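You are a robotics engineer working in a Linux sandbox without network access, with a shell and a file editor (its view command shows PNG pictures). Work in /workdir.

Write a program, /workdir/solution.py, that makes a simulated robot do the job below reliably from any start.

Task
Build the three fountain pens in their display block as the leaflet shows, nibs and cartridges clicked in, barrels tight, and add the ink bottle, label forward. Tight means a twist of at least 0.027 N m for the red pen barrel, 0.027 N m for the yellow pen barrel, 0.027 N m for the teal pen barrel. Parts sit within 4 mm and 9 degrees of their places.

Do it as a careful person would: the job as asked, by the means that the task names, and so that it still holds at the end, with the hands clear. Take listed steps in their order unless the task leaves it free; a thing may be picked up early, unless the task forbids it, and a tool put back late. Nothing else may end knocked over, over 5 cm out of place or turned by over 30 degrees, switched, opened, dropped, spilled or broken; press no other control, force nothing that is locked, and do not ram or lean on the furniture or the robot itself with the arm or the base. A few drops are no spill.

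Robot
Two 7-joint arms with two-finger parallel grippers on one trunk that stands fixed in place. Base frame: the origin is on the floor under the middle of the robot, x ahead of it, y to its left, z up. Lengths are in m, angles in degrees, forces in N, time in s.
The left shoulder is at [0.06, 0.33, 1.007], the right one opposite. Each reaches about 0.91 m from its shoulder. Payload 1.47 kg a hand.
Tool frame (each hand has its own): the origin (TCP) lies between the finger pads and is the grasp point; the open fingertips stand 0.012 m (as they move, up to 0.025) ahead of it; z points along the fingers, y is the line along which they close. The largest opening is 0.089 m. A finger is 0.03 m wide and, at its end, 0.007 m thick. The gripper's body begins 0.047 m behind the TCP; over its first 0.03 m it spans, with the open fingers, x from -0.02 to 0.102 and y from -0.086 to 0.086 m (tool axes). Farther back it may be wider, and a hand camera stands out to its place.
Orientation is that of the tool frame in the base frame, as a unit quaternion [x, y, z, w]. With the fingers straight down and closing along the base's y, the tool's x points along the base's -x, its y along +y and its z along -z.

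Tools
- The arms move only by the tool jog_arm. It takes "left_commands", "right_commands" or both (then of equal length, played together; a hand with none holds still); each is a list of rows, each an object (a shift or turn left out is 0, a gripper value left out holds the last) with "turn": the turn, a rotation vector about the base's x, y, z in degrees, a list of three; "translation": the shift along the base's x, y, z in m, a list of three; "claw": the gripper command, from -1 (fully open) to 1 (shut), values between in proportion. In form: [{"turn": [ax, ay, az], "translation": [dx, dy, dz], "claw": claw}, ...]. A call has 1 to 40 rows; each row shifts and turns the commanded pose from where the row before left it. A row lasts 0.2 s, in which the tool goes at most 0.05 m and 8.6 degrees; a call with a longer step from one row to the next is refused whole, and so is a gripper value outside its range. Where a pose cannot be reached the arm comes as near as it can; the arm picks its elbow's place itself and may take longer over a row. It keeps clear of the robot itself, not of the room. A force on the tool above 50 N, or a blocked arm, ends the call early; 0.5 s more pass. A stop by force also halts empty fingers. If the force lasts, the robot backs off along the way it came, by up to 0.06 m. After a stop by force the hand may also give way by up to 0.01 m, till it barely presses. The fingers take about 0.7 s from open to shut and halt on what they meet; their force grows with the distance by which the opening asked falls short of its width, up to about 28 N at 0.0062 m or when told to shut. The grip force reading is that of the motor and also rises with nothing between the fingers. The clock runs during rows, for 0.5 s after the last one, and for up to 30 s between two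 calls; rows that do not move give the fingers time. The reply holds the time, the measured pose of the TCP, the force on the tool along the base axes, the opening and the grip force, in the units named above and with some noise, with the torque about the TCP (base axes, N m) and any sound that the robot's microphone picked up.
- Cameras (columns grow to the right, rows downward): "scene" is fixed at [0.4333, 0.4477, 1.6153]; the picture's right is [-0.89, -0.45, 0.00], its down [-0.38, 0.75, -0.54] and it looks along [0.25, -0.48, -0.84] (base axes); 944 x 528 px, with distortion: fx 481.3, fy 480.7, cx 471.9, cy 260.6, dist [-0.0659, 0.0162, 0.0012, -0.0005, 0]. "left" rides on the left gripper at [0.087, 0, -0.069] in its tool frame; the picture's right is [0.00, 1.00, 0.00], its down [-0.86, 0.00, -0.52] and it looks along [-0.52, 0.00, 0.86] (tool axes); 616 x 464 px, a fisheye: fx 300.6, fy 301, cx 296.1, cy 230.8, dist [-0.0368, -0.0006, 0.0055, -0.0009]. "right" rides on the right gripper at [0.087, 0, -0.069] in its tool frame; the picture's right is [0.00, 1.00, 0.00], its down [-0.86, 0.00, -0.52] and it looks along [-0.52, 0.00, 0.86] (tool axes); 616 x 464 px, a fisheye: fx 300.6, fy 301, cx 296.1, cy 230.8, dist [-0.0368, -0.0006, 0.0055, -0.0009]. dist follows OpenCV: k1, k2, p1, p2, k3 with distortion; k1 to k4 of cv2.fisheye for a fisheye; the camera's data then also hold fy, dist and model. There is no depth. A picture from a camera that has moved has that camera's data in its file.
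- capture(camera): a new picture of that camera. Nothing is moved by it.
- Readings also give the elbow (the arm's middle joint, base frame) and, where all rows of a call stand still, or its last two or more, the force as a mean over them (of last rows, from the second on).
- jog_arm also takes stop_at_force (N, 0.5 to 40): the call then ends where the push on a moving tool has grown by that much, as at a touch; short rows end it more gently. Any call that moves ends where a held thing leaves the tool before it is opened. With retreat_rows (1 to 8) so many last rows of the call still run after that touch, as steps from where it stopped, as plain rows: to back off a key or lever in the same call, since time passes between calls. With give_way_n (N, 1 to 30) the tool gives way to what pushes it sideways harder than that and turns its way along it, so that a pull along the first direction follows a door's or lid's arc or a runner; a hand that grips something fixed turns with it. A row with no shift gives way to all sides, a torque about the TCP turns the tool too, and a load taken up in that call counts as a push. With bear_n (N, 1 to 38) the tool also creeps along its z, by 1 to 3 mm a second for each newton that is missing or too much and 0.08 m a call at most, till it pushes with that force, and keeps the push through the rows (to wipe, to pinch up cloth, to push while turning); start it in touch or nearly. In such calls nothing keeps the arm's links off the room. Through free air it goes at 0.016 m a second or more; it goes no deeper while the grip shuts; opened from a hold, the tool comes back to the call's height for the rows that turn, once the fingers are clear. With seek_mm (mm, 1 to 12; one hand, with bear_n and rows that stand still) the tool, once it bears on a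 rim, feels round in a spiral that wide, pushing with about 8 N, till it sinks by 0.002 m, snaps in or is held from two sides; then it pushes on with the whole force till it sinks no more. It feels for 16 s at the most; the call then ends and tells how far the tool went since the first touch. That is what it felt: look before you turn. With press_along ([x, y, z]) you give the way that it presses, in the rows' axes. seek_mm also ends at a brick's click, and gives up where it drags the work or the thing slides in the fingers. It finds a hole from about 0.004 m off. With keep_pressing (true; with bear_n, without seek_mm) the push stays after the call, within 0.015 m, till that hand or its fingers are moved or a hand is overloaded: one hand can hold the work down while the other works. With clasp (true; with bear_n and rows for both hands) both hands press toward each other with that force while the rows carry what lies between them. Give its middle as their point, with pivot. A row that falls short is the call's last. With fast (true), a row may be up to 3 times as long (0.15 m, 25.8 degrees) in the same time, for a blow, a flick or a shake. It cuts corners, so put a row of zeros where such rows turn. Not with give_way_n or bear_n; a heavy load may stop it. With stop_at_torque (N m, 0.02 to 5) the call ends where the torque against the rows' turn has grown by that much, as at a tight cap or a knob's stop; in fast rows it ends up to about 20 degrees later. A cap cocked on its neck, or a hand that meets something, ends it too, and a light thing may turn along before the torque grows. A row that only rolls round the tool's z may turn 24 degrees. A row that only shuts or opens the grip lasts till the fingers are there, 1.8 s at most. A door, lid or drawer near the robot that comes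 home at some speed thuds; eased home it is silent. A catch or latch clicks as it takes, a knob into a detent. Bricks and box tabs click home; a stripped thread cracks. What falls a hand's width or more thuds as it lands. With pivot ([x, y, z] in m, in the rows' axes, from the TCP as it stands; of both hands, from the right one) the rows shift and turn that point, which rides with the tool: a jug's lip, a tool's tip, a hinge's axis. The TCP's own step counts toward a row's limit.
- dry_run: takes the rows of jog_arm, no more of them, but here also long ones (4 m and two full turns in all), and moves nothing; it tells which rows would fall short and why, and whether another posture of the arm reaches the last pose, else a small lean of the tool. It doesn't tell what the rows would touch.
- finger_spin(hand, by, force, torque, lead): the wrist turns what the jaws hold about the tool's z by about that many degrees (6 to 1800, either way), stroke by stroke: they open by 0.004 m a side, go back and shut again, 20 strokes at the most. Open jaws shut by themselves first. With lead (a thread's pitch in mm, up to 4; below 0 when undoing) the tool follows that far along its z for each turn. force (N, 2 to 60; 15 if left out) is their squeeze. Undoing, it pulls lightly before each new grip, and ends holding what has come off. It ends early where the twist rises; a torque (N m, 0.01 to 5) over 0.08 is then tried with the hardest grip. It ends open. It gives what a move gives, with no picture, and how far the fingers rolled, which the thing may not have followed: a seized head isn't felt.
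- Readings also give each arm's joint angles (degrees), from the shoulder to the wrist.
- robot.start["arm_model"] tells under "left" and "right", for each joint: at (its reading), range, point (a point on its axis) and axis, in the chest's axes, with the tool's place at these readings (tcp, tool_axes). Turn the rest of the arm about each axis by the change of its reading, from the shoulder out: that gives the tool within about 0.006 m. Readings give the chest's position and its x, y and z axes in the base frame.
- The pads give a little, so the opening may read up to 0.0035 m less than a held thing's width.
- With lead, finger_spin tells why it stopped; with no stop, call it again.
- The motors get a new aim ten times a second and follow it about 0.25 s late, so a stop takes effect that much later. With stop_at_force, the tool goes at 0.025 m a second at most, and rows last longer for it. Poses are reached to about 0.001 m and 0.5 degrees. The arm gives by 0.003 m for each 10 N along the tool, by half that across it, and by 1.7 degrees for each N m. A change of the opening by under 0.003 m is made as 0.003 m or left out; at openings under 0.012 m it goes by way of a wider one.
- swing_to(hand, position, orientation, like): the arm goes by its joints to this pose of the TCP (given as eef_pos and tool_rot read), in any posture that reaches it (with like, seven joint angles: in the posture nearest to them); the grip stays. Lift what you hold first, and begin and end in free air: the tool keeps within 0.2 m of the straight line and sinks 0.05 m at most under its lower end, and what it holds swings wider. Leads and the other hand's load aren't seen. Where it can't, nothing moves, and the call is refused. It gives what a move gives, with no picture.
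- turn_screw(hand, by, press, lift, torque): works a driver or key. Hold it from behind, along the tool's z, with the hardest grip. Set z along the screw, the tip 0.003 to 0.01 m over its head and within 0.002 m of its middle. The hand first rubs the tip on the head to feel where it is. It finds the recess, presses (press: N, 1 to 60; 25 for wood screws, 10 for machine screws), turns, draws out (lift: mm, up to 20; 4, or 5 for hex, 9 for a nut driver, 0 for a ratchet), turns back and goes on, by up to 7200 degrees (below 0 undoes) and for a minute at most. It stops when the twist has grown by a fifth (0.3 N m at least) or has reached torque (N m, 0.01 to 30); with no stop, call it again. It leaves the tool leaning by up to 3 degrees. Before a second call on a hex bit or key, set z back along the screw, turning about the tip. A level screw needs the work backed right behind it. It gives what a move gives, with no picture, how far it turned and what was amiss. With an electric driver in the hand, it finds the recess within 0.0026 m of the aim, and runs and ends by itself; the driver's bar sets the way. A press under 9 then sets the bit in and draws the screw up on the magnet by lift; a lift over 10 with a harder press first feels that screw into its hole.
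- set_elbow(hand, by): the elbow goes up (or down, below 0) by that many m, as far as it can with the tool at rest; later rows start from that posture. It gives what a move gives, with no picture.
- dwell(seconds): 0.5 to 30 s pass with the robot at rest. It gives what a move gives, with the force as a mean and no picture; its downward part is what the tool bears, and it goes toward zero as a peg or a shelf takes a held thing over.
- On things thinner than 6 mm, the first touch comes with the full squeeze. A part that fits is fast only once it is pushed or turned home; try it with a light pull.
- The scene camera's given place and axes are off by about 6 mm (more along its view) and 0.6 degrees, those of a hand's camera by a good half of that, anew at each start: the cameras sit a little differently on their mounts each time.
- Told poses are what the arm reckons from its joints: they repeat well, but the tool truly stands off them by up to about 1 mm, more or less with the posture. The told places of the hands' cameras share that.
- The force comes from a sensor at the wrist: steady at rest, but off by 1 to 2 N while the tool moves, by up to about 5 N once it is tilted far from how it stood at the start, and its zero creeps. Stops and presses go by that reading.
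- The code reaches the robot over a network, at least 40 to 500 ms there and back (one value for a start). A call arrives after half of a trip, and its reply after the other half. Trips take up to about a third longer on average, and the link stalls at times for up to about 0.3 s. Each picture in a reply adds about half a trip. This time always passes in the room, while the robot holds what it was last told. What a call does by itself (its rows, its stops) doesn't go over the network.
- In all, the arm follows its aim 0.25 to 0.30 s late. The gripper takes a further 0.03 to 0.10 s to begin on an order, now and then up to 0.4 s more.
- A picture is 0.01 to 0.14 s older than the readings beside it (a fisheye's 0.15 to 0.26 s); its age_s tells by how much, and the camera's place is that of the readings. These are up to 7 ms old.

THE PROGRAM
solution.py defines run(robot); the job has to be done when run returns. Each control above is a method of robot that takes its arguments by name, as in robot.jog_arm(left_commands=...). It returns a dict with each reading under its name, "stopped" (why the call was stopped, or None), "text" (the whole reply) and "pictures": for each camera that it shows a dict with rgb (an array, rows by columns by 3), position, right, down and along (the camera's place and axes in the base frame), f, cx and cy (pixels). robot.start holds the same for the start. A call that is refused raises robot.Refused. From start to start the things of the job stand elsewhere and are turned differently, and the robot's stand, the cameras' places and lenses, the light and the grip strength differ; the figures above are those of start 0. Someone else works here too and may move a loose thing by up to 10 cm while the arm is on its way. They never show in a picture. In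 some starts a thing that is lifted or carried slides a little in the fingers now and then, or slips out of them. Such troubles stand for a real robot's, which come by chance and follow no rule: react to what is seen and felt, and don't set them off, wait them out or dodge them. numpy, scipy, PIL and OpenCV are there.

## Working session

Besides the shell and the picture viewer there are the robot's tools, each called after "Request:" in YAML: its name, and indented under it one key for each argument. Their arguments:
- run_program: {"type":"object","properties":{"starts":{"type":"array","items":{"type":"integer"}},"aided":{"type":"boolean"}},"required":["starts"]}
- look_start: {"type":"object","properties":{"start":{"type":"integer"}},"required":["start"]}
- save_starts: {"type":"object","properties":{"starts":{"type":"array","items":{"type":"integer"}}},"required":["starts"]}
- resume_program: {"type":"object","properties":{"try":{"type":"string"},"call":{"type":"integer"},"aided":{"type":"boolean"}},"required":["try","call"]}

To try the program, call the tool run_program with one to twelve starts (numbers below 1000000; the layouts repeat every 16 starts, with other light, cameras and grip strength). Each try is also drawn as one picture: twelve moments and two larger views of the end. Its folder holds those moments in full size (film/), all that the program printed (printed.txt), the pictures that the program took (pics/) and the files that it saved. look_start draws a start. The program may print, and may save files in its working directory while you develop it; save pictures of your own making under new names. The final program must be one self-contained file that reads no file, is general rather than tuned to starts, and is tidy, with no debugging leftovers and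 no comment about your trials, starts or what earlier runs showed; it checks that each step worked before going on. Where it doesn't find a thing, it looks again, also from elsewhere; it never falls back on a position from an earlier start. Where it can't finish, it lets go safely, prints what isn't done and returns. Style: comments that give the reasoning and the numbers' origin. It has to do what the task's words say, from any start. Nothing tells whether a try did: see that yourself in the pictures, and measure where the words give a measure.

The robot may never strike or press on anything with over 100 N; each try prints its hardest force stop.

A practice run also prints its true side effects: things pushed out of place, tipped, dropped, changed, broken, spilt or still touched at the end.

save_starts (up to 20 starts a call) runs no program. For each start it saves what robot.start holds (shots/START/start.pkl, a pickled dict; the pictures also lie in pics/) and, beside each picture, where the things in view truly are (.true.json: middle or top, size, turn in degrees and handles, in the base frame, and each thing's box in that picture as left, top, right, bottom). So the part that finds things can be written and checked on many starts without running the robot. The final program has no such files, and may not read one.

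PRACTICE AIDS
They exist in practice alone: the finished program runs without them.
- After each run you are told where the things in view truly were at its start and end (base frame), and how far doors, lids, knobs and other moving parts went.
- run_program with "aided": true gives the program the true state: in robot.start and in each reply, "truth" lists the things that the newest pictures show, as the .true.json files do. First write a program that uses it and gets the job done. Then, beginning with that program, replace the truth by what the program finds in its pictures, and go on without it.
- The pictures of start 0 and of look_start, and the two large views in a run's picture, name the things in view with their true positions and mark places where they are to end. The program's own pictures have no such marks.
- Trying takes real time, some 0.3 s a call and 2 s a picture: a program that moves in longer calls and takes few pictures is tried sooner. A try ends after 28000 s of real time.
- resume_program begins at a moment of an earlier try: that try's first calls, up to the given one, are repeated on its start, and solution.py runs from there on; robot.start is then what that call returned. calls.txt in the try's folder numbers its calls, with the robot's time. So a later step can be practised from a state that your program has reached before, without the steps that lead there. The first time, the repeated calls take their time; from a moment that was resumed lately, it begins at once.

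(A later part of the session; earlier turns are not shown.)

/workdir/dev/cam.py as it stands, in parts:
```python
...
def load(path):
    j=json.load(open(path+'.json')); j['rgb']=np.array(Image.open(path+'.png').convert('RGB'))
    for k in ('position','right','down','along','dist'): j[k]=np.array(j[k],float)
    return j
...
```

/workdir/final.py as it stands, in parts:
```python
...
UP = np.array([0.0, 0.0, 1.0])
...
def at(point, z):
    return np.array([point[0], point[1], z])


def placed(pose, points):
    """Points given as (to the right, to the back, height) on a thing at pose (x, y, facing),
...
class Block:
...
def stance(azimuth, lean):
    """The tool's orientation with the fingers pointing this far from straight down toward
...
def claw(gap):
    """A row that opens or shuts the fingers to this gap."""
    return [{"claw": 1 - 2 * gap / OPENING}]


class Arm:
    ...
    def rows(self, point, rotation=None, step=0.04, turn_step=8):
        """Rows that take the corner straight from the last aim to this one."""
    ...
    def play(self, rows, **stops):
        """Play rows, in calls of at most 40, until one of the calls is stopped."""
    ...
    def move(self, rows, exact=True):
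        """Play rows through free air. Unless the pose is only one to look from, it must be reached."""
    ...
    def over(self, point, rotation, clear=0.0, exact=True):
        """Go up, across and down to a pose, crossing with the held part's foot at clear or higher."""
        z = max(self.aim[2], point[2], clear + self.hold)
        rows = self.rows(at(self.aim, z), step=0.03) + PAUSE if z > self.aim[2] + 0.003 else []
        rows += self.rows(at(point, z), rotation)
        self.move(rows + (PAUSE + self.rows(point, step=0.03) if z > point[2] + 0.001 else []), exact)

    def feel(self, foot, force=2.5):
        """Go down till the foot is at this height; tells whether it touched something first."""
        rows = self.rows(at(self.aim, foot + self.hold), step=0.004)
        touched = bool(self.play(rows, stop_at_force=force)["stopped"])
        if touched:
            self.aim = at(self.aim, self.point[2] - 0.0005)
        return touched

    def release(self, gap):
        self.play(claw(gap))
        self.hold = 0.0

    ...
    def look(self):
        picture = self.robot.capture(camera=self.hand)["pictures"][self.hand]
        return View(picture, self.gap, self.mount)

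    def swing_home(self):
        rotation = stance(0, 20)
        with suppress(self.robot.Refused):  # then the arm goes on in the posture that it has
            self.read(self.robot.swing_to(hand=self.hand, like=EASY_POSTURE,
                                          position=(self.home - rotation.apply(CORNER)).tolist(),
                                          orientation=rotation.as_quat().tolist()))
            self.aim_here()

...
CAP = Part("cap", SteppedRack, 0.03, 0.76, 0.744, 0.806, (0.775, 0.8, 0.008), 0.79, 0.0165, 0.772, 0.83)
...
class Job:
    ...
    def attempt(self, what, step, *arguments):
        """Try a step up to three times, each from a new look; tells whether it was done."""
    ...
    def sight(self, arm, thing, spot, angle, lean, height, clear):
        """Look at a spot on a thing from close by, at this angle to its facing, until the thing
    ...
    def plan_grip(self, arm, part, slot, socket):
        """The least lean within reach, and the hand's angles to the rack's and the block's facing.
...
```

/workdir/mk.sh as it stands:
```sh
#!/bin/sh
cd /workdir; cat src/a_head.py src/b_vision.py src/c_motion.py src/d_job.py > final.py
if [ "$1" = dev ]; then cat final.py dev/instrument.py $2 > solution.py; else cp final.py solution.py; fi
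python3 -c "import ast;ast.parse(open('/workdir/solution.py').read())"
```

```bash
cd /workdir; ls runs/038_start0/pics/*.png | tail -18 | tr '\n' ' '; tail -20 runs/038_start0/log.txt | cut -d'{' -f2 | cut -c1-170; python3 - <<'E'
import pickle,glob,cv2,numpy as np
s=pickle.load(open(sorted(glob.glob('shots/*/start.pkl'))[0],'rb'))
print(s['arm_model']['right']['range'],s['arm_model']['left']['range'])
fs=sorted(glob.glob('runs/038_start0/pics/*_left.png'));gs=sorted(glob.glob('runs/038_start0/pics/*_right.png'))
ims=[cv2.imread(f) for f in fs[-2:]+gs[-2:]]
cv2.imwrite('pics/m.png',np.vstack([np.hstack(ims[:2]),np.hstack(ims[2:])]))
E
cp $(ls runs/038_start0/pics/*scene.png | tail -1) pics/s.png
```

```text
runs/038_start0/pics/166_right.png runs/038_start0/pics/176_left.png runs/038_start0/pics/178_left.png runs/038_start0/pics/181_left.png runs/038_start0/pics/183_left.png runs/038_start0/pics/185_left.png runs/038_start0/pics/187_left.png runs/038_start0/pics/189_left.png runs/038_start0/pics/192_left.png runs/038_start0/pics/195_right.png runs/038_start0/pics/197_right.png runs/038_start0/pics/199_right.png runs/038_start0/pics/201_right.png runs/038_start0/pics/203_right.png runs/038_start0/pics/206_right.png runs/038_start0/pics/208_right.png runs/038_start0/pics/210_right.png runs/038_start0/pics/212_scene.png stand_off r 272.4 p [ 0.5554 -0.4506  0.8298] foot 0.8298 e [-0.7 -0.6 -0.2] F [0.8, 0.3, -0.8] M [-0.02, 0.1, -0.01] g 0.0248 0.0 q [  0   8 -13 134  19  20 -30]  
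go_home r 275.5 p [ 0.5553 -0.2998  0.9954] foot 0.9954 e [0.3 0.2 0.4] F [0.6, 0.4, -0.2] M [-0.03, 0.07, -0.02] g 0.0248 0.1 q [  6 -10  -2 125  -3  45   6]  
'name': 'pen display block', 'centre': [0.775, 0.008, 0.756], 'size': [0.25, 0.08, 0.032], 'yaw': -94.0, 'tilt': 0, 'foot_top_z': [0.74, 0.772]}
'name': 'red pen cap', 'centre': [0.706, 0.137, 0.748], 'size': [0.017, 0.02, 0.062], 'yaw': 110.0, 'tilt': 90, 'foot_top_z': [0.735, 0.76]}
'name': 'yellow pen cap', 'centre': [0.694, 0.066, 0.748], 'size': [0.017, 0.02, 0.062], 'yaw': 112.0, 'tilt': 90, 'foot_top_z': [0.735, 0.76]}
'name': 'teal pen cap', 'centre': [0.654, 0.018, 0.748], 'size': [0.017, 0.02, 0.062], 'yaw': 44.0, 'tilt': 90, 'foot_top_z': [0.735, 0.76]}
'name': 'square ink bottle', 'centre': [0.578, -0.17, 0.77], 'size': [0.035, 0.035, 0.061], 'yaw': -58.0, 'tilt': 0, 'foot_top_z': [0.74, 0.801]}
'name': 'red nib unit', 'centre': [0.603, 0.158, 0.747], 'size': [0.016, 0.016, 0.043], 'yaw': 47.0, 'tilt': 84, 'foot_top_z': [0.734, 0.759]}
'name': 'red ink cartridge', 'centre': [0.67, -0.049, 0.764], 'size': [0.007, 0.007, 0.048], 'yaw': -30.0, 'tilt': 0, 'foot_top_z': [0.74, 0.788]}
'name': 'red pen barrel', 'centre': [0.597, -0.07, 0.78], 'size': [0.016, 0.016, 0.08], 'yaw': -67.0, 'tilt': 0, 'foot_top_z': [0.74, 0.82]}
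'name': 'yellow nib unit', 'centre': [0.529, -0.043, 0.747], 'size': [0.016, 0.016, 0.043], 'yaw': -45.0, 'tilt': 84, 'foot_top_z': [0.734, 0.759]}
'name': 'yellow ink cartridge', 'centre': [0.659, -0.12, 0.764], 'size': [0.007, 0.007, 0.048], 'yaw': -68.0, 'tilt': 0, 'foot_top_z': [0.74, 0.788]}
'name': 'yellow pen barrel', 'centre': [0.6, -0.439, 0.78], 'size': [0.016, 0.016, 0.08], 'yaw': -88.0, 'tilt': 0, 'foot_top_z': [0.74, 0.82]}
'name': 'teal nib unit', 'centre': [0.592, 0.397, 0.747], 'size': [0.016, 0.016, 0.043], 'yaw': 45.0, 'tilt': 84, 'foot_top_z': [0.734, 0.759]}
'name': 'teal ink cartridge', 'centre': [0.571, -0.36, 0.764], 'size': [0.007, 0.007, 0.048], 'yaw': -122.0, 'tilt': 0, 'foot_top_z': [0.74, 0.788]}
'name': 'teal pen barrel', 'centre': [0.711, -0.499, 0.748], 'size': [0.016, 0.016, 0.08], 'yaw': 168.0, 'tilt': 90, 'foot_top_z': [0.738, 0.758]}
'name': 'pen parts rack', 'centre': [0.687, 0.286, 0.765], 'size': [0.18, 0.11, 0.05], 'yaw': -104.0, 'tilt': 0, 'foot_top_z': [0.74, 0.79]}
'name': 'pen parts rack', 'centre': [0.727, -0.27, 0.75], 'size': [0.18, 0.11, 0.02], 'yaw': -84.0, 'tilt': 0, 'foot_top_z': [0.74, 0.76]}
'name': 'leaflet', 'centre': [1.033, -0.025, 0.873], 'size': [0.42, 0.193, 0.265], 'yaw': -93.0, 'tilt': 0, 'foot_top_z': [0.74, 1.005]}
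'name': 'pack of birthday cards', 'centre': [0.7, -0.737, 0.95], 'size': [0.15, 0.02, 0.19], 'yaw': 180.0, 'tilt': 0, 'foot_top_z': [0.855, 1.045]}
[[-175.0, 175.0], [-116.0, 118.0], [-175.0, 175.0], [-3.0, 181.0], [-175.0, 175.0], [-95.0, 178.0], [-175.0, 175.0]] [[-175.0, 175.0], [-116.0, 118.0], [-175.0, 175.0], [-3.0, 181.0], [-175.0, 175.0], [-95.0, 178.0], [-175.0, 175.0]]
```

View /workdir/pics/m.png

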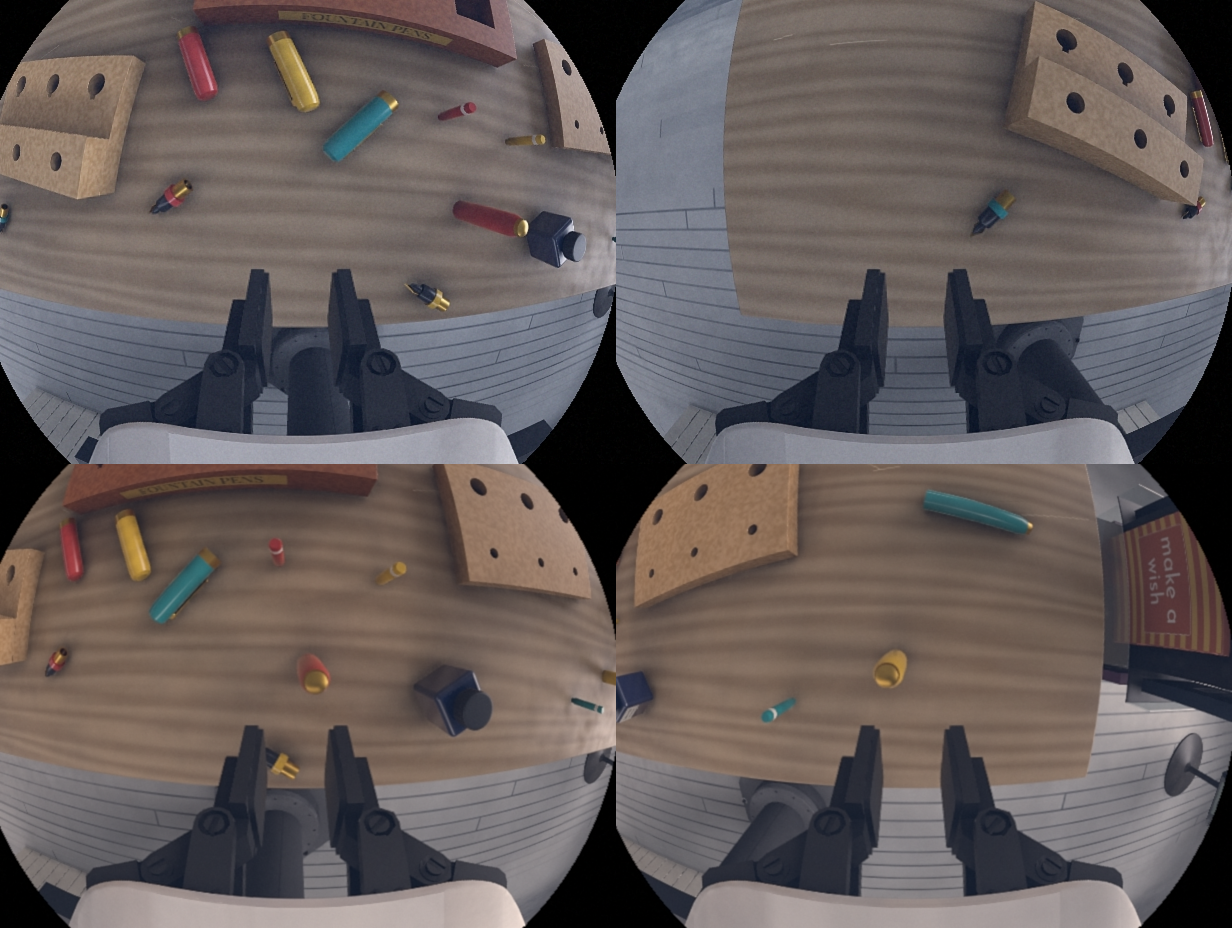

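View /workdir/pics/s.png

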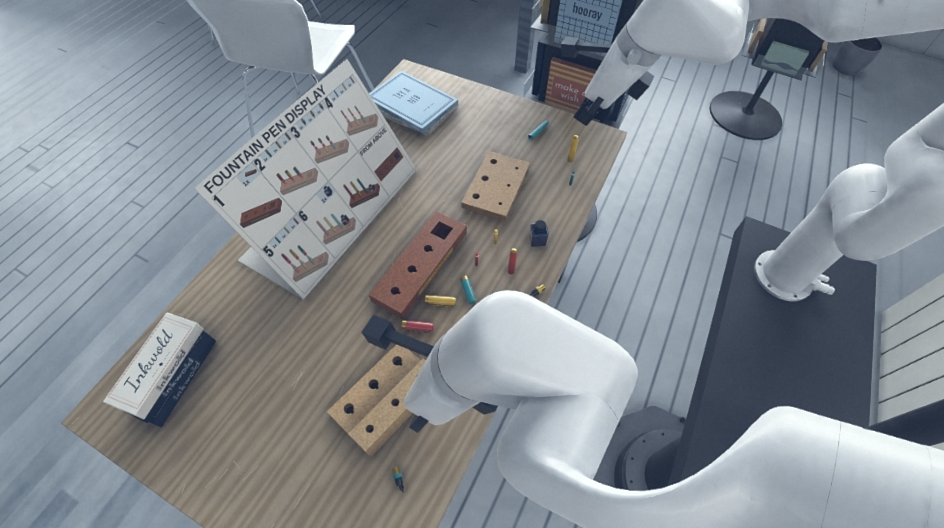

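```bash
cd /workdir; python3 - <<'E'
import cv2,numpy as np
m=cv2.imread('pics/m.png')
c=[(200,65),(293,70),(360,125),(170,195),(428,295),(992,212),(457,112),(182,587),(975,512),(780,710)]
t=[cv2.resize(m[max(0,y-45):max(0,y-45)+90,x-55:x+55],None,fx=3,fy=3,interpolation=cv2.INTER_CUBIC) for x,y in c]
t+= [t[0]*0]*2
cv2.imwrite('pics/z.png',np.clip(np.vstack([np.hstack(t[i:i+4]) for i in (0,4,8)])*1.3,0,255).astype(np.uint8))
E
```

```text
(no output)
```

View /workdir/pics/z.png

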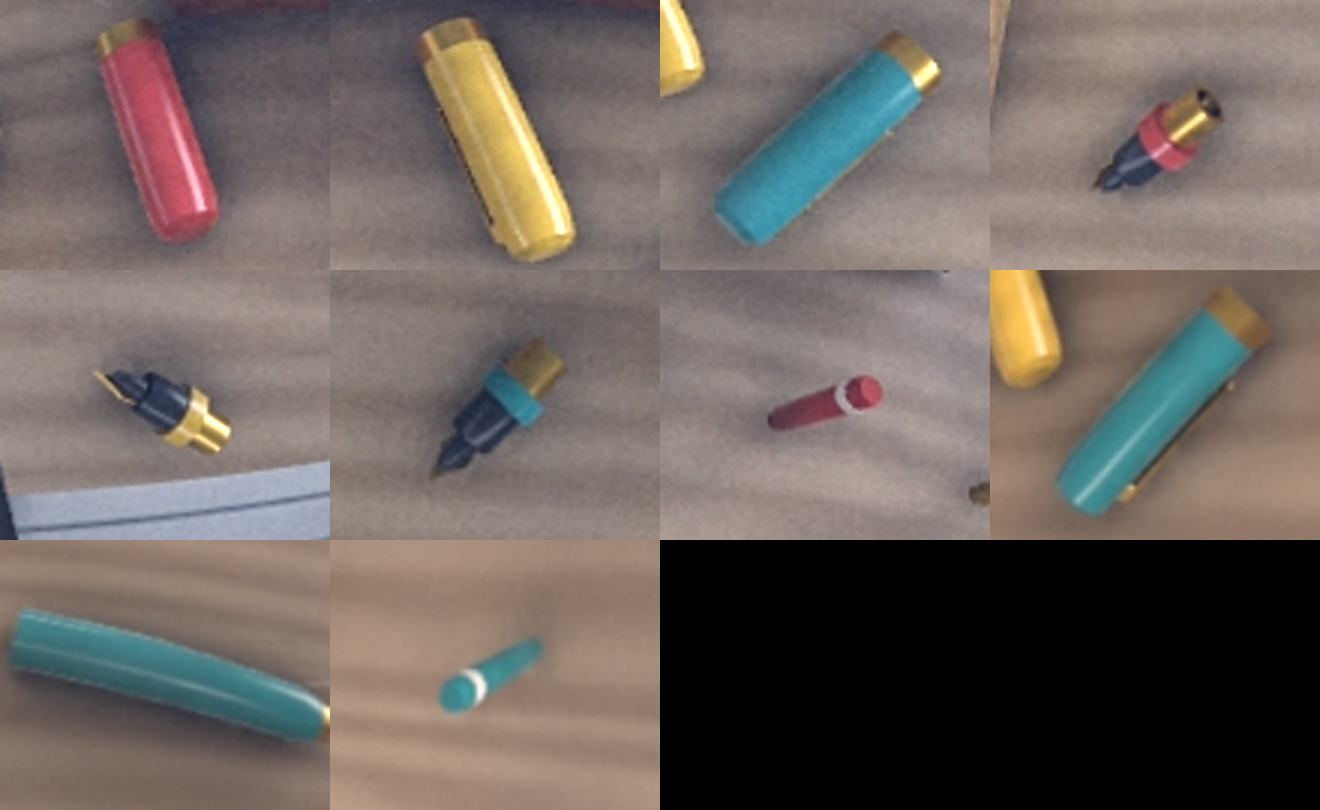

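```bash
cd /workdir; cat > dev/x1.py <<'E'


def _run(robot):
    rng=np.random.default_rng(1)
    job=Job(robot)
    for arm in (job.left, job.right): arm.swing_home()
    job.attempt('s', job.survey, SteppedRack);arm=job.left;part=CAP
    out=[]
    for c in ('teal','yellow','red'):
        slot=job.slots[part,c];socket=(Block.sockets[c],0,Block.top)
        pick,place,lean=job.plan_grip(arm,part,slot,socket);arm.release(0.03)
        job.sight(arm,part.rack,slot,pick,lean,0.85,part.clear);pose=job.poses[part.rack]
        job.pick(arm,at(placed(pose,slot),part.pinch),stance(pose[2]+pick,lean),part.top,part.foot,part.width)
        for k in range(9):
            arm.move(arm.rows(arm.aim + 0.035 * UP, step=0.012))
            if k==0:
                job.sight(arm,Block,socket,place,lean,0.85,part.clear);az=job.poses[Block][2]+place;aim=placed(job.poses[Block],socket)
            arm.over(at(aim+rng.normal(0,0.0005,3),0.78+arm.hold),stance(az+rng.normal(0,2),lean))
            arm.feel(0.752);f=arm.foot;F=arm.force.copy();p=arm.point.copy()
            arm.play(claw(0.022));arm.look();t=TR[c+' pen cap'];s='%s %.4f F%s -> %.3f t%d'%(c[0],f,F,t['foot_top_z'][0],t['tilt'])
            if t['tilt']>20: out.append(s);break
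            if t['foot_top_z'][0]>0.752:
                arm.hold=0;arm.move(arm.rows(at(p,0.84)));arm.play(claw(0.006));arm.feel(0.805,3);z=arm.point[2];arm.move(arm.rows(at(p,0.84)));arm.look();t=TR[c+' pen cap']
                s+=' press %.4f -> %.3f t%d'%(z,t['foot_top_z'][0],t['tilt']);arm.play(claw(0.03))
            out.append(s)
            arm.hold=0;aim=p if t['foot_top_z'][0]<0.752 and f<0.76 else aim
            arm.move(arm.rows(at(aim,t['foot_top_z'][0]+0.046),stance(az,lean)));arm.play(claw(0));arm.hold=0.046
        else:
            arm.move(arm.rows(arm.aim + 0.05 * UP));arm.over(np.array([0.56,0.0+0.04*len(out)/9,0.79]),stance(0,30),0.83)
        arm.release(0.03);arm.move(arm.rows(at(arm.aim,0.85)))
    open('t.txt','w').write('\n'.join(out))
E
./mk.sh dev dev/x1.py
```

```text
(no output)
```

Request:
run_program:
  starts: [70,67]
  aided: true

```text
start 70: the program ran to its end; ended at 394 s after 244 calls; force stops 0; side effects: none; picture: runs/039_start70/film.png
truly, at the start (base frame, m): pen display block middle [0.767, -0.022, 0.756], turned -113.0 degrees; red pen cap middle [0.685, 0.245, 0.775], turned -91.0 degrees; yellow pen cap middle [0.684, 0.185, 0.775], turned -91.0 degrees; teal pen cap middle [0.686, 0.305, 0.775], turned -91.0 degrees; square ink bottle middle [0.57, -0.24, 0.77], turned -80.0 degrees; red nib unit middle [0.622, 0.186, 0.785], turned -91.0 degrees; red ink cartridge middle [0.735, -0.347, 0.769], turned -68.0 degrees; red pen barrel middle [0.768, -0.268, 0.785], turned -68.0 degrees; yellow nib unit middle [0.624, 0.306, 0.785], turned -91.0 degrees; yellow ink cartridge middle [0.712, -0.291, 0.769], turned -68.0 degrees; yellow pen barrel middle [0.79, -0.324, 0.785], turned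 -68.0 degrees; teal nib unit middle [0.623, 0.246, 0.785], turned -91.0 degrees; teal ink cartridge middle [0.69, -0.235, 0.769], turned -68.0 degrees; teal pen barrel middle [0.745, -0.213, 0.785], turned -68.0 degrees; pen parts rack middle [0.656, 0.246, 0.765], turned -91.0 degrees
truly, at the end (base frame, m): pen display block middle [0.767, -0.022, 0.756], turned -113.0 degrees; red pen cap middle [0.554, 0.12, 0.771], turned -105.0 degrees; yellow pen cap middle [0.556, 0.081, 0.771], turned -87.0 degrees; teal pen cap middle [0.558, 0.04, 0.771], turned -78.0 degrees; square ink bottle middle [0.57, -0.24, 0.77], turned -80.0 degrees; red nib unit middle [0.622, 0.186, 0.785], turned -91.0 degrees; red ink cartridge middle [0.735, -0.347, 0.769], turned -68.0 degrees; red pen barrel middle [0.768, -0.268, 0.785], turned -68.0 degrees; yellow nib unit middle [0.624, 0.306, 0.785], turned -91.0 degrees; yellow ink cartridge middle [0.712, -0.291, 0.769], turned -68.0 degrees; yellow pen barrel middle [0.79, -0.324, 0.785], turned -68.0 degrees; teal nib unit middle [0.623, 0.246, 0.785], turned -91.0 degrees; teal ink cartridge middle [0.69, -0.235, 0.769], turned -68.0 degrees; teal pen barrel middle [0.745, -0.213, 0.785], turned -68.0 degrees; pen parts rack middle [0.656, 0.246, 0.765], turned -91.0 degrees; pen parts rack middle [0.74, -0.28, 0.75], turned -68.0 degrees
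  l 393.6 p [0.5594 0.12   0.8498] foot 0.8498 e [-0.5 -0.1 -0.2] F [-0.6, -0.2, -0.3] M [0.03, -0.1,

start 67: the program ran to its end; ended at 306 s after 243 calls; force stops 0; side effects: none; picture: runs/039_start67/film.png
truly, at the start (base frame, m): pen display block middle [0.739, 0.003, 0.756], turned -63.0 degrees; red pen cap middle [0.726, 0.285, 0.775], turned -57.0 degrees; yellow pen cap middle [0.759, 0.235, 0.775], turned -57.0 degrees; teal pen cap middle [0.694, 0.335, 0.775], turned -57.0 degrees; square ink bottle middle [0.555, -0.118, 0.77], turned -89.0 degrees; red nib unit middle [0.707, 0.201, 0.785], turned -57.0 degrees; red ink cartridge middle [0.67, -0.33, 0.769], turned -120.0 degrees; red pen barrel middle [0.752, -0.308, 0.785], turned -120.0 degrees; yellow nib unit middle [0.642, 0.302, 0.785], turned -57.0 degrees; yellow ink cartridge middle [0.7, -0.278, 0.769], turned -120.0 degrees; yellow pen barrel middle [0.722, -0.36, 0.785], turned -120.0 degrees; teal nib unit middle [0.674, 0.252, 0.785], turned -57.0 degrees; teal ink cartridge middle [0.729, -0.226, 0.769], turned -120.0 degrees; teal pen barrel middle [0.781, -0.256, 0.785], turned -120.0 degrees; pen parts rack middle [0.726, -0.293, 0.75], turned -120.0 degrees
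truly, at the end (base frame, m): pen display block middle [0.739, 0.003, 0.756], turned -63.0 degrees; red pen cap middle [0.557, 0.118, 0.771], turned -44.0 degrees; yellow pen cap middle [0.558, 0.079, 0.771], turned -43.0 degrees; teal pen cap middle [0.557, 0.039, 0.771], turned -37.0 degrees; square ink bottle middle [0.555, -0.118, 0.77], turned -89.0 degrees; red nib unit middle [0.707, 0.203, 0.785], turned -57.0 degrees; red ink cartridge middle [0.67, -0.33, 0.769], turned -120.0 degrees; red pen barrel middle [0.752, -0.308, 0.785], turned -120.0 degrees; yellow nib unit middle [0.641, 0.303, 0.785], turned -56.0 degrees; yellow ink cartridge middle [0.7, -0.278, 0.769], turned -120.0 degrees; yellow pen barrel middle [0.722, -0.36, 0.785], turned -120.0 degrees; teal nib unit middle [0.675, 0.253, 0.785], turned -57.0 degrees; teal ink cartridge middle [0.729, -0.226, 0.769], turned -120.0 degrees; teal pen barrel middle [0.781, -0.256, 0.785], turned -120.0 degrees; pen parts rack middle [0.702, 0.271, 0.765], turned -57.0 degrees; pen parts rack middle [0.726, -0.293, 0.75], turned -120.0 degrees
  l 306.0 p [0.5598 0.1205 0.8498] foot 0.8498 e [-0.1  0.5 -0.2] F [0.0, -0.2, -0.6] M [0.03, -0.03,
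```

```bash
cd /workdir; cat runs/039_start70/t.txt; echo; echo; cat runs/039_start67/t.txt
```

```text
t 0.7668 F[-0.6  0.  -0.5] -> 0.750 t0
t 0.7586 F[-0.5 -0.2 -0.2] -> 0.750 t0
t 0.7583 F[-0.2  0.  -0.3] -> 0.750 t0
t 0.7586 F[-0.8 -0.2 -0.3] -> 0.750 t0
t 0.7521 F[-0.3 -0.4 -0.7] -> 0.750 t0
t 0.7522 F[-0.2 -0.3 -1. ] -> 0.750 t0
t 0.7579 F[-0.3  1.9 -0.4] -> 0.750 t0
t 0.7518 F[-0.5 -0.3 -0.8] -> 0.750 t0
t 0.7649 F[-0.5 -0.4 -0.9] -> 0.750 t0
y 0.7670 F[ 0.   0.2 -0.6] -> 0.750 t0
y 0.7593 F[-0.3 -0.3  0.1] -> 0.750 t0
y 0.7524 F[-0.4 -0.4 -1. ] -> 0.750 t0
y 0.7577 F[ 0.4 -1.  -1. ] -> 0.750 t0
y 0.7523 F[-0.6 -0.6 -0.8] -> 0.750 t0
y 0.7585 F[-0.4 -0.3 -0.4] -> 0.750 t0
y 0.7520 F[-0.3 -0.3 -0.7] -> 0.750 t0
y 0.7527 F[-0.2 -0.2 -0.6] -> 0.750 t0
y 0.7584 F[-0.4 -0.1 -0.5] -> 0.750 t0
r 0.7577 F[-0.4 -0.3 -0.2] -> 0.750 t0
r 0.7676 F[-0.9 -0.5 -0.9] -> 0.750 t0
r 0.7521 F[-0.4 -0.4 -0.6] -> 0.750 t0
r 0.7520 F[-0.9 -0.6 -0.5] -> 0.750 t0
r 0.7666 F[-0.5 -0.2 -0.8] -> 0.750 t0
r 0.7517 F[-0.3  0.  -0.7] -> 0.750 t0
r 0.7519 F[-0.7 -0.2 -0.5] -> 0.750 t0
r 0.7521 F[-0.6 -0.1 -0.8] -> 0.750 t0
r 0.7582 F[-0.8  0.   0.2] -> 0.750 t0

t 0.7578 F[-0.9 -0.7  0.4] -> 0.750 t0
t 0.7593 F[-0.7 -0.5  0.4] -> 0.750 t0
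t 0.7522 F[-0.6 -0.2 -0.3] -> 0.750 t0
t 0.7524 F[-0.5 -0.1 -0.2] -> 0.750 t0
t 0.7520 F[-0.2 -0.4 -0.6] -> 0.750 t0
t 0.7515 F[-0.6  0.  -0.4] -> 0.750 t0
t 0.7667 F[-0.6 -0.1 -0.3] -> 0.750 t0
t 0.7521 F[-0.7 -0.2 -0.5] -> 0.750 t0
t 0.7585 F[ 0.2 -0.6  0.2] -> 0.750 t0
y 0.7581 F[-0.5 -0.1 -0.6] -> 0.750 t0
y 0.7522 F[-0.1 -0.6 -0.4] -> 0.750 t0
y 0.7674 F[-0.5  0.3 -0.9] -> 0.750 t0
y 0.7582 F[-0.4 -0.1 -0.1] -> 0.750 t0
y 0.7576 F[-0.7 -0.5 -0.1] -> 0.750 t0
y 0.7518 F[-0.5  0.1 -0.5] -> 0.750 t0
y 0.7523 F[ 0.1 -1.6 -0.3] -> 0.750 t0
y 0.7672 F[-0.6 -0.2 -0.7] -> 0.750 t0
y 0.7525 F[-0.7 -0.2 -0.6] -> 0.750 t0
r 0.7579 F[ 0.3 -0.8  0. ] -> 0.750 t0
r 0.7683 F[-0.3 -0.2 -0.7] -> 0.750 t0
r 0.7587 F[-0.6 -0.2 -0.4] -> 0.750 t0
r 0.7590 F[-0.7 -0.1 -0.3] -> 0.750 t0
r 0.7519 F[-0.8 -0.2 -0.7] -> 0.750 t0
r 0.7579 F[-0.5 -0.6 -0.1] -> 0.750 t0
r 0.7588 F[-0.8 -0.4 -0.1] -> 0.750 t0
r 0.7591 F[-0.8 -0.3 -0.6] -> 0.750 t0
r 0.7686 F[-0.6 -0.4 -0.6] -> 0.750 t0
```

```bash
cd /workdir; ls; ls dev; cat mk.sh; cat src/a_head.py; cat src/b_vision.py
```

```text
dev
final.py
mk.sh
pics
runs
shots
solution.py
src
start0
aided1.py
cam.py
data.py
ed.py
endst.py
exp1.py
exp2.py
exp3.py
exp4.py
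exp5.py
exp6.py
feet.py
gather.py
gather2.py
head.py
ik.py
instrument.py
kin.py
lib.py
mont.py
snap.py
stats.py
t1.py
t10.py
t11.py
t2.py
t3.py
t4.py
t5.py
t6.py
t7.py
t8.py
t9.py
tw.py
vt.py
x1.py
#!/bin/sh
cd /workdir; cat src/a_head.py src/b_vision.py src/c_motion.py src/d_job.py > final.py
if [ "$1" = dev ]; then cat final.py dev/instrument.py $2 > solution.py; else cp final.py solution.py; fi
python3 -c "import ast;ast.parse(open('/workdir/solution.py').read())"
"""Build three fountain pens in their display block and add the ink bottle.

The order is the leaflet's: caps, nibs, cartridges, barrels, bottle. The block, the two racks
and the bottle are found by fitting their outlines to the hand cameras' pictures, anew before
every grip and every insertion. The last millimetre of each insertion is found by touch.

Lengths are in m, angles in degrees, forces in N. The things' sizes and the heights of their
rims and seats are measured ones; the figures of arms and cameras are from the robot's data.
"""
from collections import namedtuple
from contextlib import suppress
from copy import copy
from itertools import permutations

import cv2
import numpy as np
from scipy.spatial.transform import Rotation

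UP = np.array([0.0, 0.0, 1.0])
TABLE = 0.74


class Unfinished(Exception):
    """A step did not work; the message tells what was seen or felt."""


def heading(azimuth):
    """The level unit vector at this azimuth (degrees from the base's x)."""
    angle = np.radians(azimuth)
    return np.stack([np.cos(angle), np.sin(angle), 0 * angle], -1)


def at(point, z):
    return np.array([point[0], point[1], z])


def placed(pose, points):
    """Points given as (to the right, to the back, height) on a thing at pose (x, y, facing),
    in the base frame. Facing is the azimuth along which one looks at the thing's front."""
    axes = np.array([heading(pose[2] - 90), heading(pose[2]), UP])
    return np.asarray(points, float) @ axes + at(pose, 0)




# ---------------------------------------------------------------- seeing

# Weights on the logarithms of red, green and blue. Only differences between neighbouring
# spots are ever used, so exposure and colour cast cancel.
LIGHTER = np.array([1, 1, 1]) / 3
REDDER = np.array([1, -1, 0])
YELLOWER = np.array([0, 1, -1])
PEN_TINTS = {"red": REDDER / 0.6, "yellow": YELLOWER / 0.5, "teal": -REDDER / 0.5}


class View:
    """A hand camera's picture, with the gripper and the fisheye's black rim blanked out."""

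    def __init__(self, picture, gap, mount, masked=True):
        self.lens, self.mount = picture, mount
        self.told_axes = np.array([picture[k] for k in ("right", "down", "along")])
        self.rgb = cv2.GaussianBlur(picture["rgb"].astype(np.float32), (0, 0), 0.7) + 2
        row, column = np.indices(self.rgb.shape[:2])
        x, y = (column - picture["cx"]) / picture["f"], (row - picture["cy"]) / picture["fy"]
        # The fingertips show from 0.06 rad below the axis on, their links spread from there.
        gripper = (y > 0.06) & (abs(x) < 0.1 + 3.4 * gap + 2 * (y - 0.06) ** 2) | (y > 0.53)
        self.rgb[masked & gripper | (np.hypot(x, y) > 1.0)] = np.nan

    def position(self, mount=None):
        mount = self.mount if mount is None else mount
        return self.lens["position"] + mount[:3] @ self.told_axes

    def pixels(self, points, mount=None):
        """Project base frame points; mount is the camera's shift and turn from its told place."""
        mount = self.mount if mount is None else mount
        axes = Rotation.from_rotvec(mount[3:]).as_matrix() @ self.told_axes
        ray = (np.asarray(points) - self.position(mount)) @ axes.T
        aside = np.hypot(ray[..., 0], ray[..., 1]) + 1e-12
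        angle = np.arctan2(aside, ray[..., 2])
        radius = angle * np.polyval([*self.lens["dist"][3::-1], 1], angle ** 2)
        return (ray[..., :2] * (radius / aside)[..., None] * [self.lens["f"], self.lens["fy"]]
                + [self.lens["cx"], self.lens["cy"]])

    def colours(self, pixels):
        """The colours at these pixels; NaN where the picture shows nothing of use."""
        return cv2.remap(self.rgb, np.atleast_3d(pixels).astype(np.float32),
                         None, cv2.INTER_LINEAR, borderValue=(np.nan,) * 3)


def edge(start, end, contrast, spacing=0.004):
    """Samples of a straight edge that has its inside on the left: rows of (place, direction,
    contrast), the contrast scaled so that inside less outside is about 1."""
    start, end = np.array(start, float), np.array(end, float)
    length = np.linalg.norm(end - start)
    count = max(2, int(length / spacing))
    return [[start + (end - start) * (k + 0.5) / count, (end - start) / length, contrast] for k in range(count)]


def rectangle(left, right, front, back, heights, contrast, spacing=0.004):
    """The four edges (front, right, back, left) of a level rectangle, each at its own height."""
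    corners = [(left, front), (right, front), (right, back), (left, back)]
    return [sample for k, z in enumerate(np.broadcast_to(heights, 4))
            for sample in edge((*corners[k], z), (*corners[(k + 1) % 4], z), contrast, spacing)]


def circle(centre, radius, contrast, angles=range(0, 360, 30)):
    return [[centre + radius * heading(a), heading(a + 90), contrast] for a in angles]


def silhouette(eye, length, width, top):
    """The heights of a box's outline: a side that the eye sees ends at the table, not at the top."""
    seen = [eye[1] < -width / 2, eye[0] > length / 2, eye[1] > width / 2, eye[0] < -length / 2]
    return np.where(seen, TABLE, top)


class Block:
    name, size, middle, tint = "display block", (0.25, 0.08), 0.756, REDDER / 0.2
    area, least_tint, least_support = (0.5, 0.96, -0.3, 0.3), 0.2, 0.25
    sockets = {"red": -0.09, "yellow": -0.03, "teal": 0.03}
    pocket, top, floor = 0.085, 0.772, 0.750

    @classmethod
    def outline(cls, eye):
        samples = rectangle(-0.125, 0.125, -0.04, 0.04, silhouette(eye, *cls.size, cls.top), cls.tint)
        hole = -LIGHTER / 0.7
        return samples + rectangle(cls.pocket - 0.0185, cls.pocket + 0.0185, -0.0185, 0.0185, cls.top, hole)


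class FlatRack:
    name, size, middle, tint = "rack of barrels and cartridges", (0.18, 0.11), 0.76, YELLOWER / 0.12
    area, least_tint, least_support = (0.48, 0.92, -0.55, 0.0), 0.1, 0.3
    slots = (-0.06, 0.0, 0.06)
    rim = (LIGHTER + 2 * YELLOWER + REDDER) / 0.5

    @classmethod
    def outline(cls, eye):
        return rectangle(-0.09, 0.09, -0.055, 0.055, 0.76, cls.rim)


class SteppedRack(FlatRack):
    name, middle = "rack of caps and nibs", 0.77
    area = (0.48, 0.92, 0.0, 0.55)
    step = -0.011

    @classmethod
    def outline(cls, eye):
        return (rectangle(-0.09, 0.09, -0.055, cls.step, 0.79, cls.rim)
                + edge((0.09, 0.01, 0.76), (0.09, 0.055, 0.76), cls.rim)
                + edge((0.09, 0.055, 0.76), (-0.09, 0.055, 0.76), cls.rim)
                + edge((-0.09, 0.055, 0.76), (-0.09, 0.01, 0.76), cls.rim))


class Bottle:
    name, size, middle, tint = "ink bottle", (0.035, 0.035), 0.77, -(YELLOWER + REDDER) / 0.65
    area, least_tint, least_support = (0.49, 0.85, -0.45, 0.15), 0.45, 0.45

    @classmethod
    def outline(cls, eye):
        return rectangle(-0.0172, 0.0172, -0.0172, 0.0172, 0.782, (cls.tint * 0.65 - LIGHTER) / 1.2, 0.002)


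class Arc:
    """A stretch of a round part's rim, to find the part's axis by."""

    def __init__(self, z, radius, contrast, angles):
        self.samples = circle(z * UP, radius, contrast, angles)

    def outline(self, eye):
        return self.samples


def find_edges(view, thing, pose, reach):
    """For each sample of the outline, the best edge of the expected contrast within reach (m)
    across it: the sample's place on the thing, the edge's pixel, its normal and its weight."""
    axes = placed((0, 0, pose[2]), np.eye(3))
    eye = axes @ (view.position() - at(pose, 0))
    places, directions, contrasts = np.array(thing.outline(eye)).transpose(1, 0, 2)
    pixels = view.pixels(placed(pose, places))
    along = view.pixels(placed(pose, places + 0.001 * directions)) - pixels
    inward = along[:, ::-1] * [1, -1] / np.linalg.norm(along, axis=1)[:, None]
    span = np.ceil(reach * view.lens["f"] / np.linalg.norm(eye - places.mean(0))) + 1
    offsets = np.arange(-span - 1, span + 1.1, 0.5)
    across = pixels[:, None] + offsets[:, None] * inward[:, None]
    # Three parallel profiles are averaged against grain and the wood's texture.
    sideways = inward[:, None, ::-1] * [1, -1]
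    profile = np.mean([view.colours(across + k * sideways) for k in (-1.5, 0, 1.5)], 0)
    seen = np.isfinite(profile).all((1, 2))
    profile = profile[seen]
    rise = ((profile[:, 4:] - profile[:, :-4]) / profile.mean(1, keepdims=True) * contrasts[seen, None]).sum(2)
    best = rise[:, 1:-1].argmax(1) + 1
    before, peak, after = (rise[np.arange(len(rise)), best + k] for k in (-1, 0, 1))
    is_peak = (peak >= before) & (peak >= after)
    shift = offsets[best + 2] + 0.25 * (before - after) / np.minimum(before + after - 2 * peak, -1e-6) * is_peak
    weight = np.clip(peak / 0.4, 0, 1) * is_peak
    return places[seen], pixels[seen] + shift[:, None] * inward[seen], inward[seen], weight, len(places)


def fit(views, thing, pose, reaches=(0.012, 0.006, 0.003, 0.0015), calibrate=False):
    """Draw the thing's outline onto the edges in the views; with calibrate, correct their
    camera's mount as well. Returns the pose and the share of the outline that lies on an edge."""
    unit = np.array([0.001, 0.001, 1] + [0.001] * 3 + [np.radians(0.1)] * 3)
    state = np.r_[pose, views[0].mount] / unit
    # Pull toward the first guess, in pixels per unit. The mount is off by some 2 mm and 0.2
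    # degrees an axis; the pose is only kept from running along what a picture leaves open.
    guess, pull = np.r_[state[:3], np.zeros(6)], np.array([0.2] * 3 + [1.0] * 6)
    free = 9 if calibrate else 3

    def misses(values):
        values = values * unit
        return np.concatenate([((view.pixels(placed(values, places), values[3:]) - pixels) * normals).sum(1)
                               for view, (places, pixels, normals, *_) in zip(views, found)])

    for reach in reaches:
        found = [find_edges(view, thing, state[:3] * unit[:3], reach) for view in views]
        strength = np.concatenate([edges[3] for edges in found])
        if strength.sum() < 4:
            return pose, 0
        for outlier in (1000, 500, 300, 300):  # Gauss-Newton steps, ever harder on stray edges
            miss = misses(state)
            weight = strength / np.hypot(1, miss / (outlier * reach))
            slopes = np.array([misses(state + 0.1 * step) - miss for step in np.eye(9)[:free]]).T / 0.1
            state[:free] -= np.linalg.lstsq(np.r_[weight[:, None] * slopes, np.diag(pull[:free])],
                                            np.r_[weight * miss, (pull * (state - guess))[:free]], rcond=None)[0]
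        views[0].mount[:] = state[3:] * unit[3:]
    return state[:3] * unit[:3], ((abs(misses(state)) < 1) & (strength > 0.4)).sum() / sum(edges[4] for edges in found)


def search(view, thing, cell=0.004):
    """Look all over an area (x from, to, y from, to) for a patch of the thing's size and tint,
    and fit its outline to the likeliest ones. Returns the best pose and its support."""
    x, y = np.meshgrid(np.arange(*thing.area[:2], cell), np.arange(*thing.area[2:], cell), indexing="ij")
    tint = np.log(view.colours(view.pixels(np.stack([x, y, 0 * x + thing.middle], -1)))) @ thing.tint
    seen = np.isfinite(tint).astype(float)
    tint = np.nan_to_num(np.clip(tint - np.nanmedian(tint), 0, 1))

    def mean(mask):
        total, count = (cv2.filter2D(a, -1, mask / mask.sum(), borderType=cv2.BORDER_CONSTANT) for a in (tint, seen))
        return np.where(count > 0.25, total / np.maximum(count, 0.25), np.nan)

    offsets = np.stack(np.meshgrid(*[np.arange(-0.16, 0.161, cell)] * 2, indexing="ij"), -1)
    facings, scores = np.arange(-60, 61, 5), []
    for facing in facings:
        along = abs(offsets @ heading(facing - 90)[:2]) - thing.size[0] / 2
        across = abs(offsets @ heading(facing)[:2]) - thing.size[1] / 2
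        outside = np.maximum(along, across)
        scores.append(mean(outside < 0) - mean((outside > 0.004) & (outside < 0.02)))
    scores = np.nan_to_num(scores)
    best = (None, 0)
    for _ in range(4):
        k, i, j = np.unravel_index(scores.argmax(), scores.shape)
        if scores[k, i, j] < thing.least_tint:
            break
        pose, support = fit([view], thing, np.array([x[i, j], y[i, j], facings[k]]))
        best = max(best, (pose, support), key=lambda result: result[1])
        scores[max(k - 2, 0):k + 3, np.hypot(x - x[i, j], y - y[i, j]) < 0.02] = 0
    return best


def name_colours(view, feet, top, radius):
    """The colours of three upright parts, one of each, from their near sides between their feet
    and the height top; None if the best order does not stand out (it leads by 1 when lit well)."""
    seen = []
    for foot in feet:
        x, y, _ = view.position() - foot
        side = radius * heading(np.degrees(np.arctan2(y, x)) + np.linspace(-50, 50, 7))
        spots = np.linspace(foot, at(foot, top), 8)[:, None] + side
        seen.append(np.log(view.colours(view.pixels(spots))).mean((0, 1)))
    scores = {order: sum(PEN_TINTS[name] @ colour for name, colour in zip(order, seen))
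              for order in permutations(PEN_TINTS)}
    best, second = sorted(scores, key=scores.get, reverse=True)[:2]
    return best if scores[best] - scores[second] > 0.4 else None


def shows_label(view, pose, foot):
    """Whether the bottle's front has the white label on its upper half. Bare glass mirrors the
    table and may be as light, but is even; under a label it is darker by 0.4 in blue."""
    spots = [[(right, -0.0175, foot + z) for right in np.linspace(-0.01, 0.01, 9)] for z in (0.03, 0.008)]
    upper, lower = np.log(view.colours(view.pixels(placed(pose, spots)))[..., 2]).mean(1)
    return upper - lower > 0.2
```

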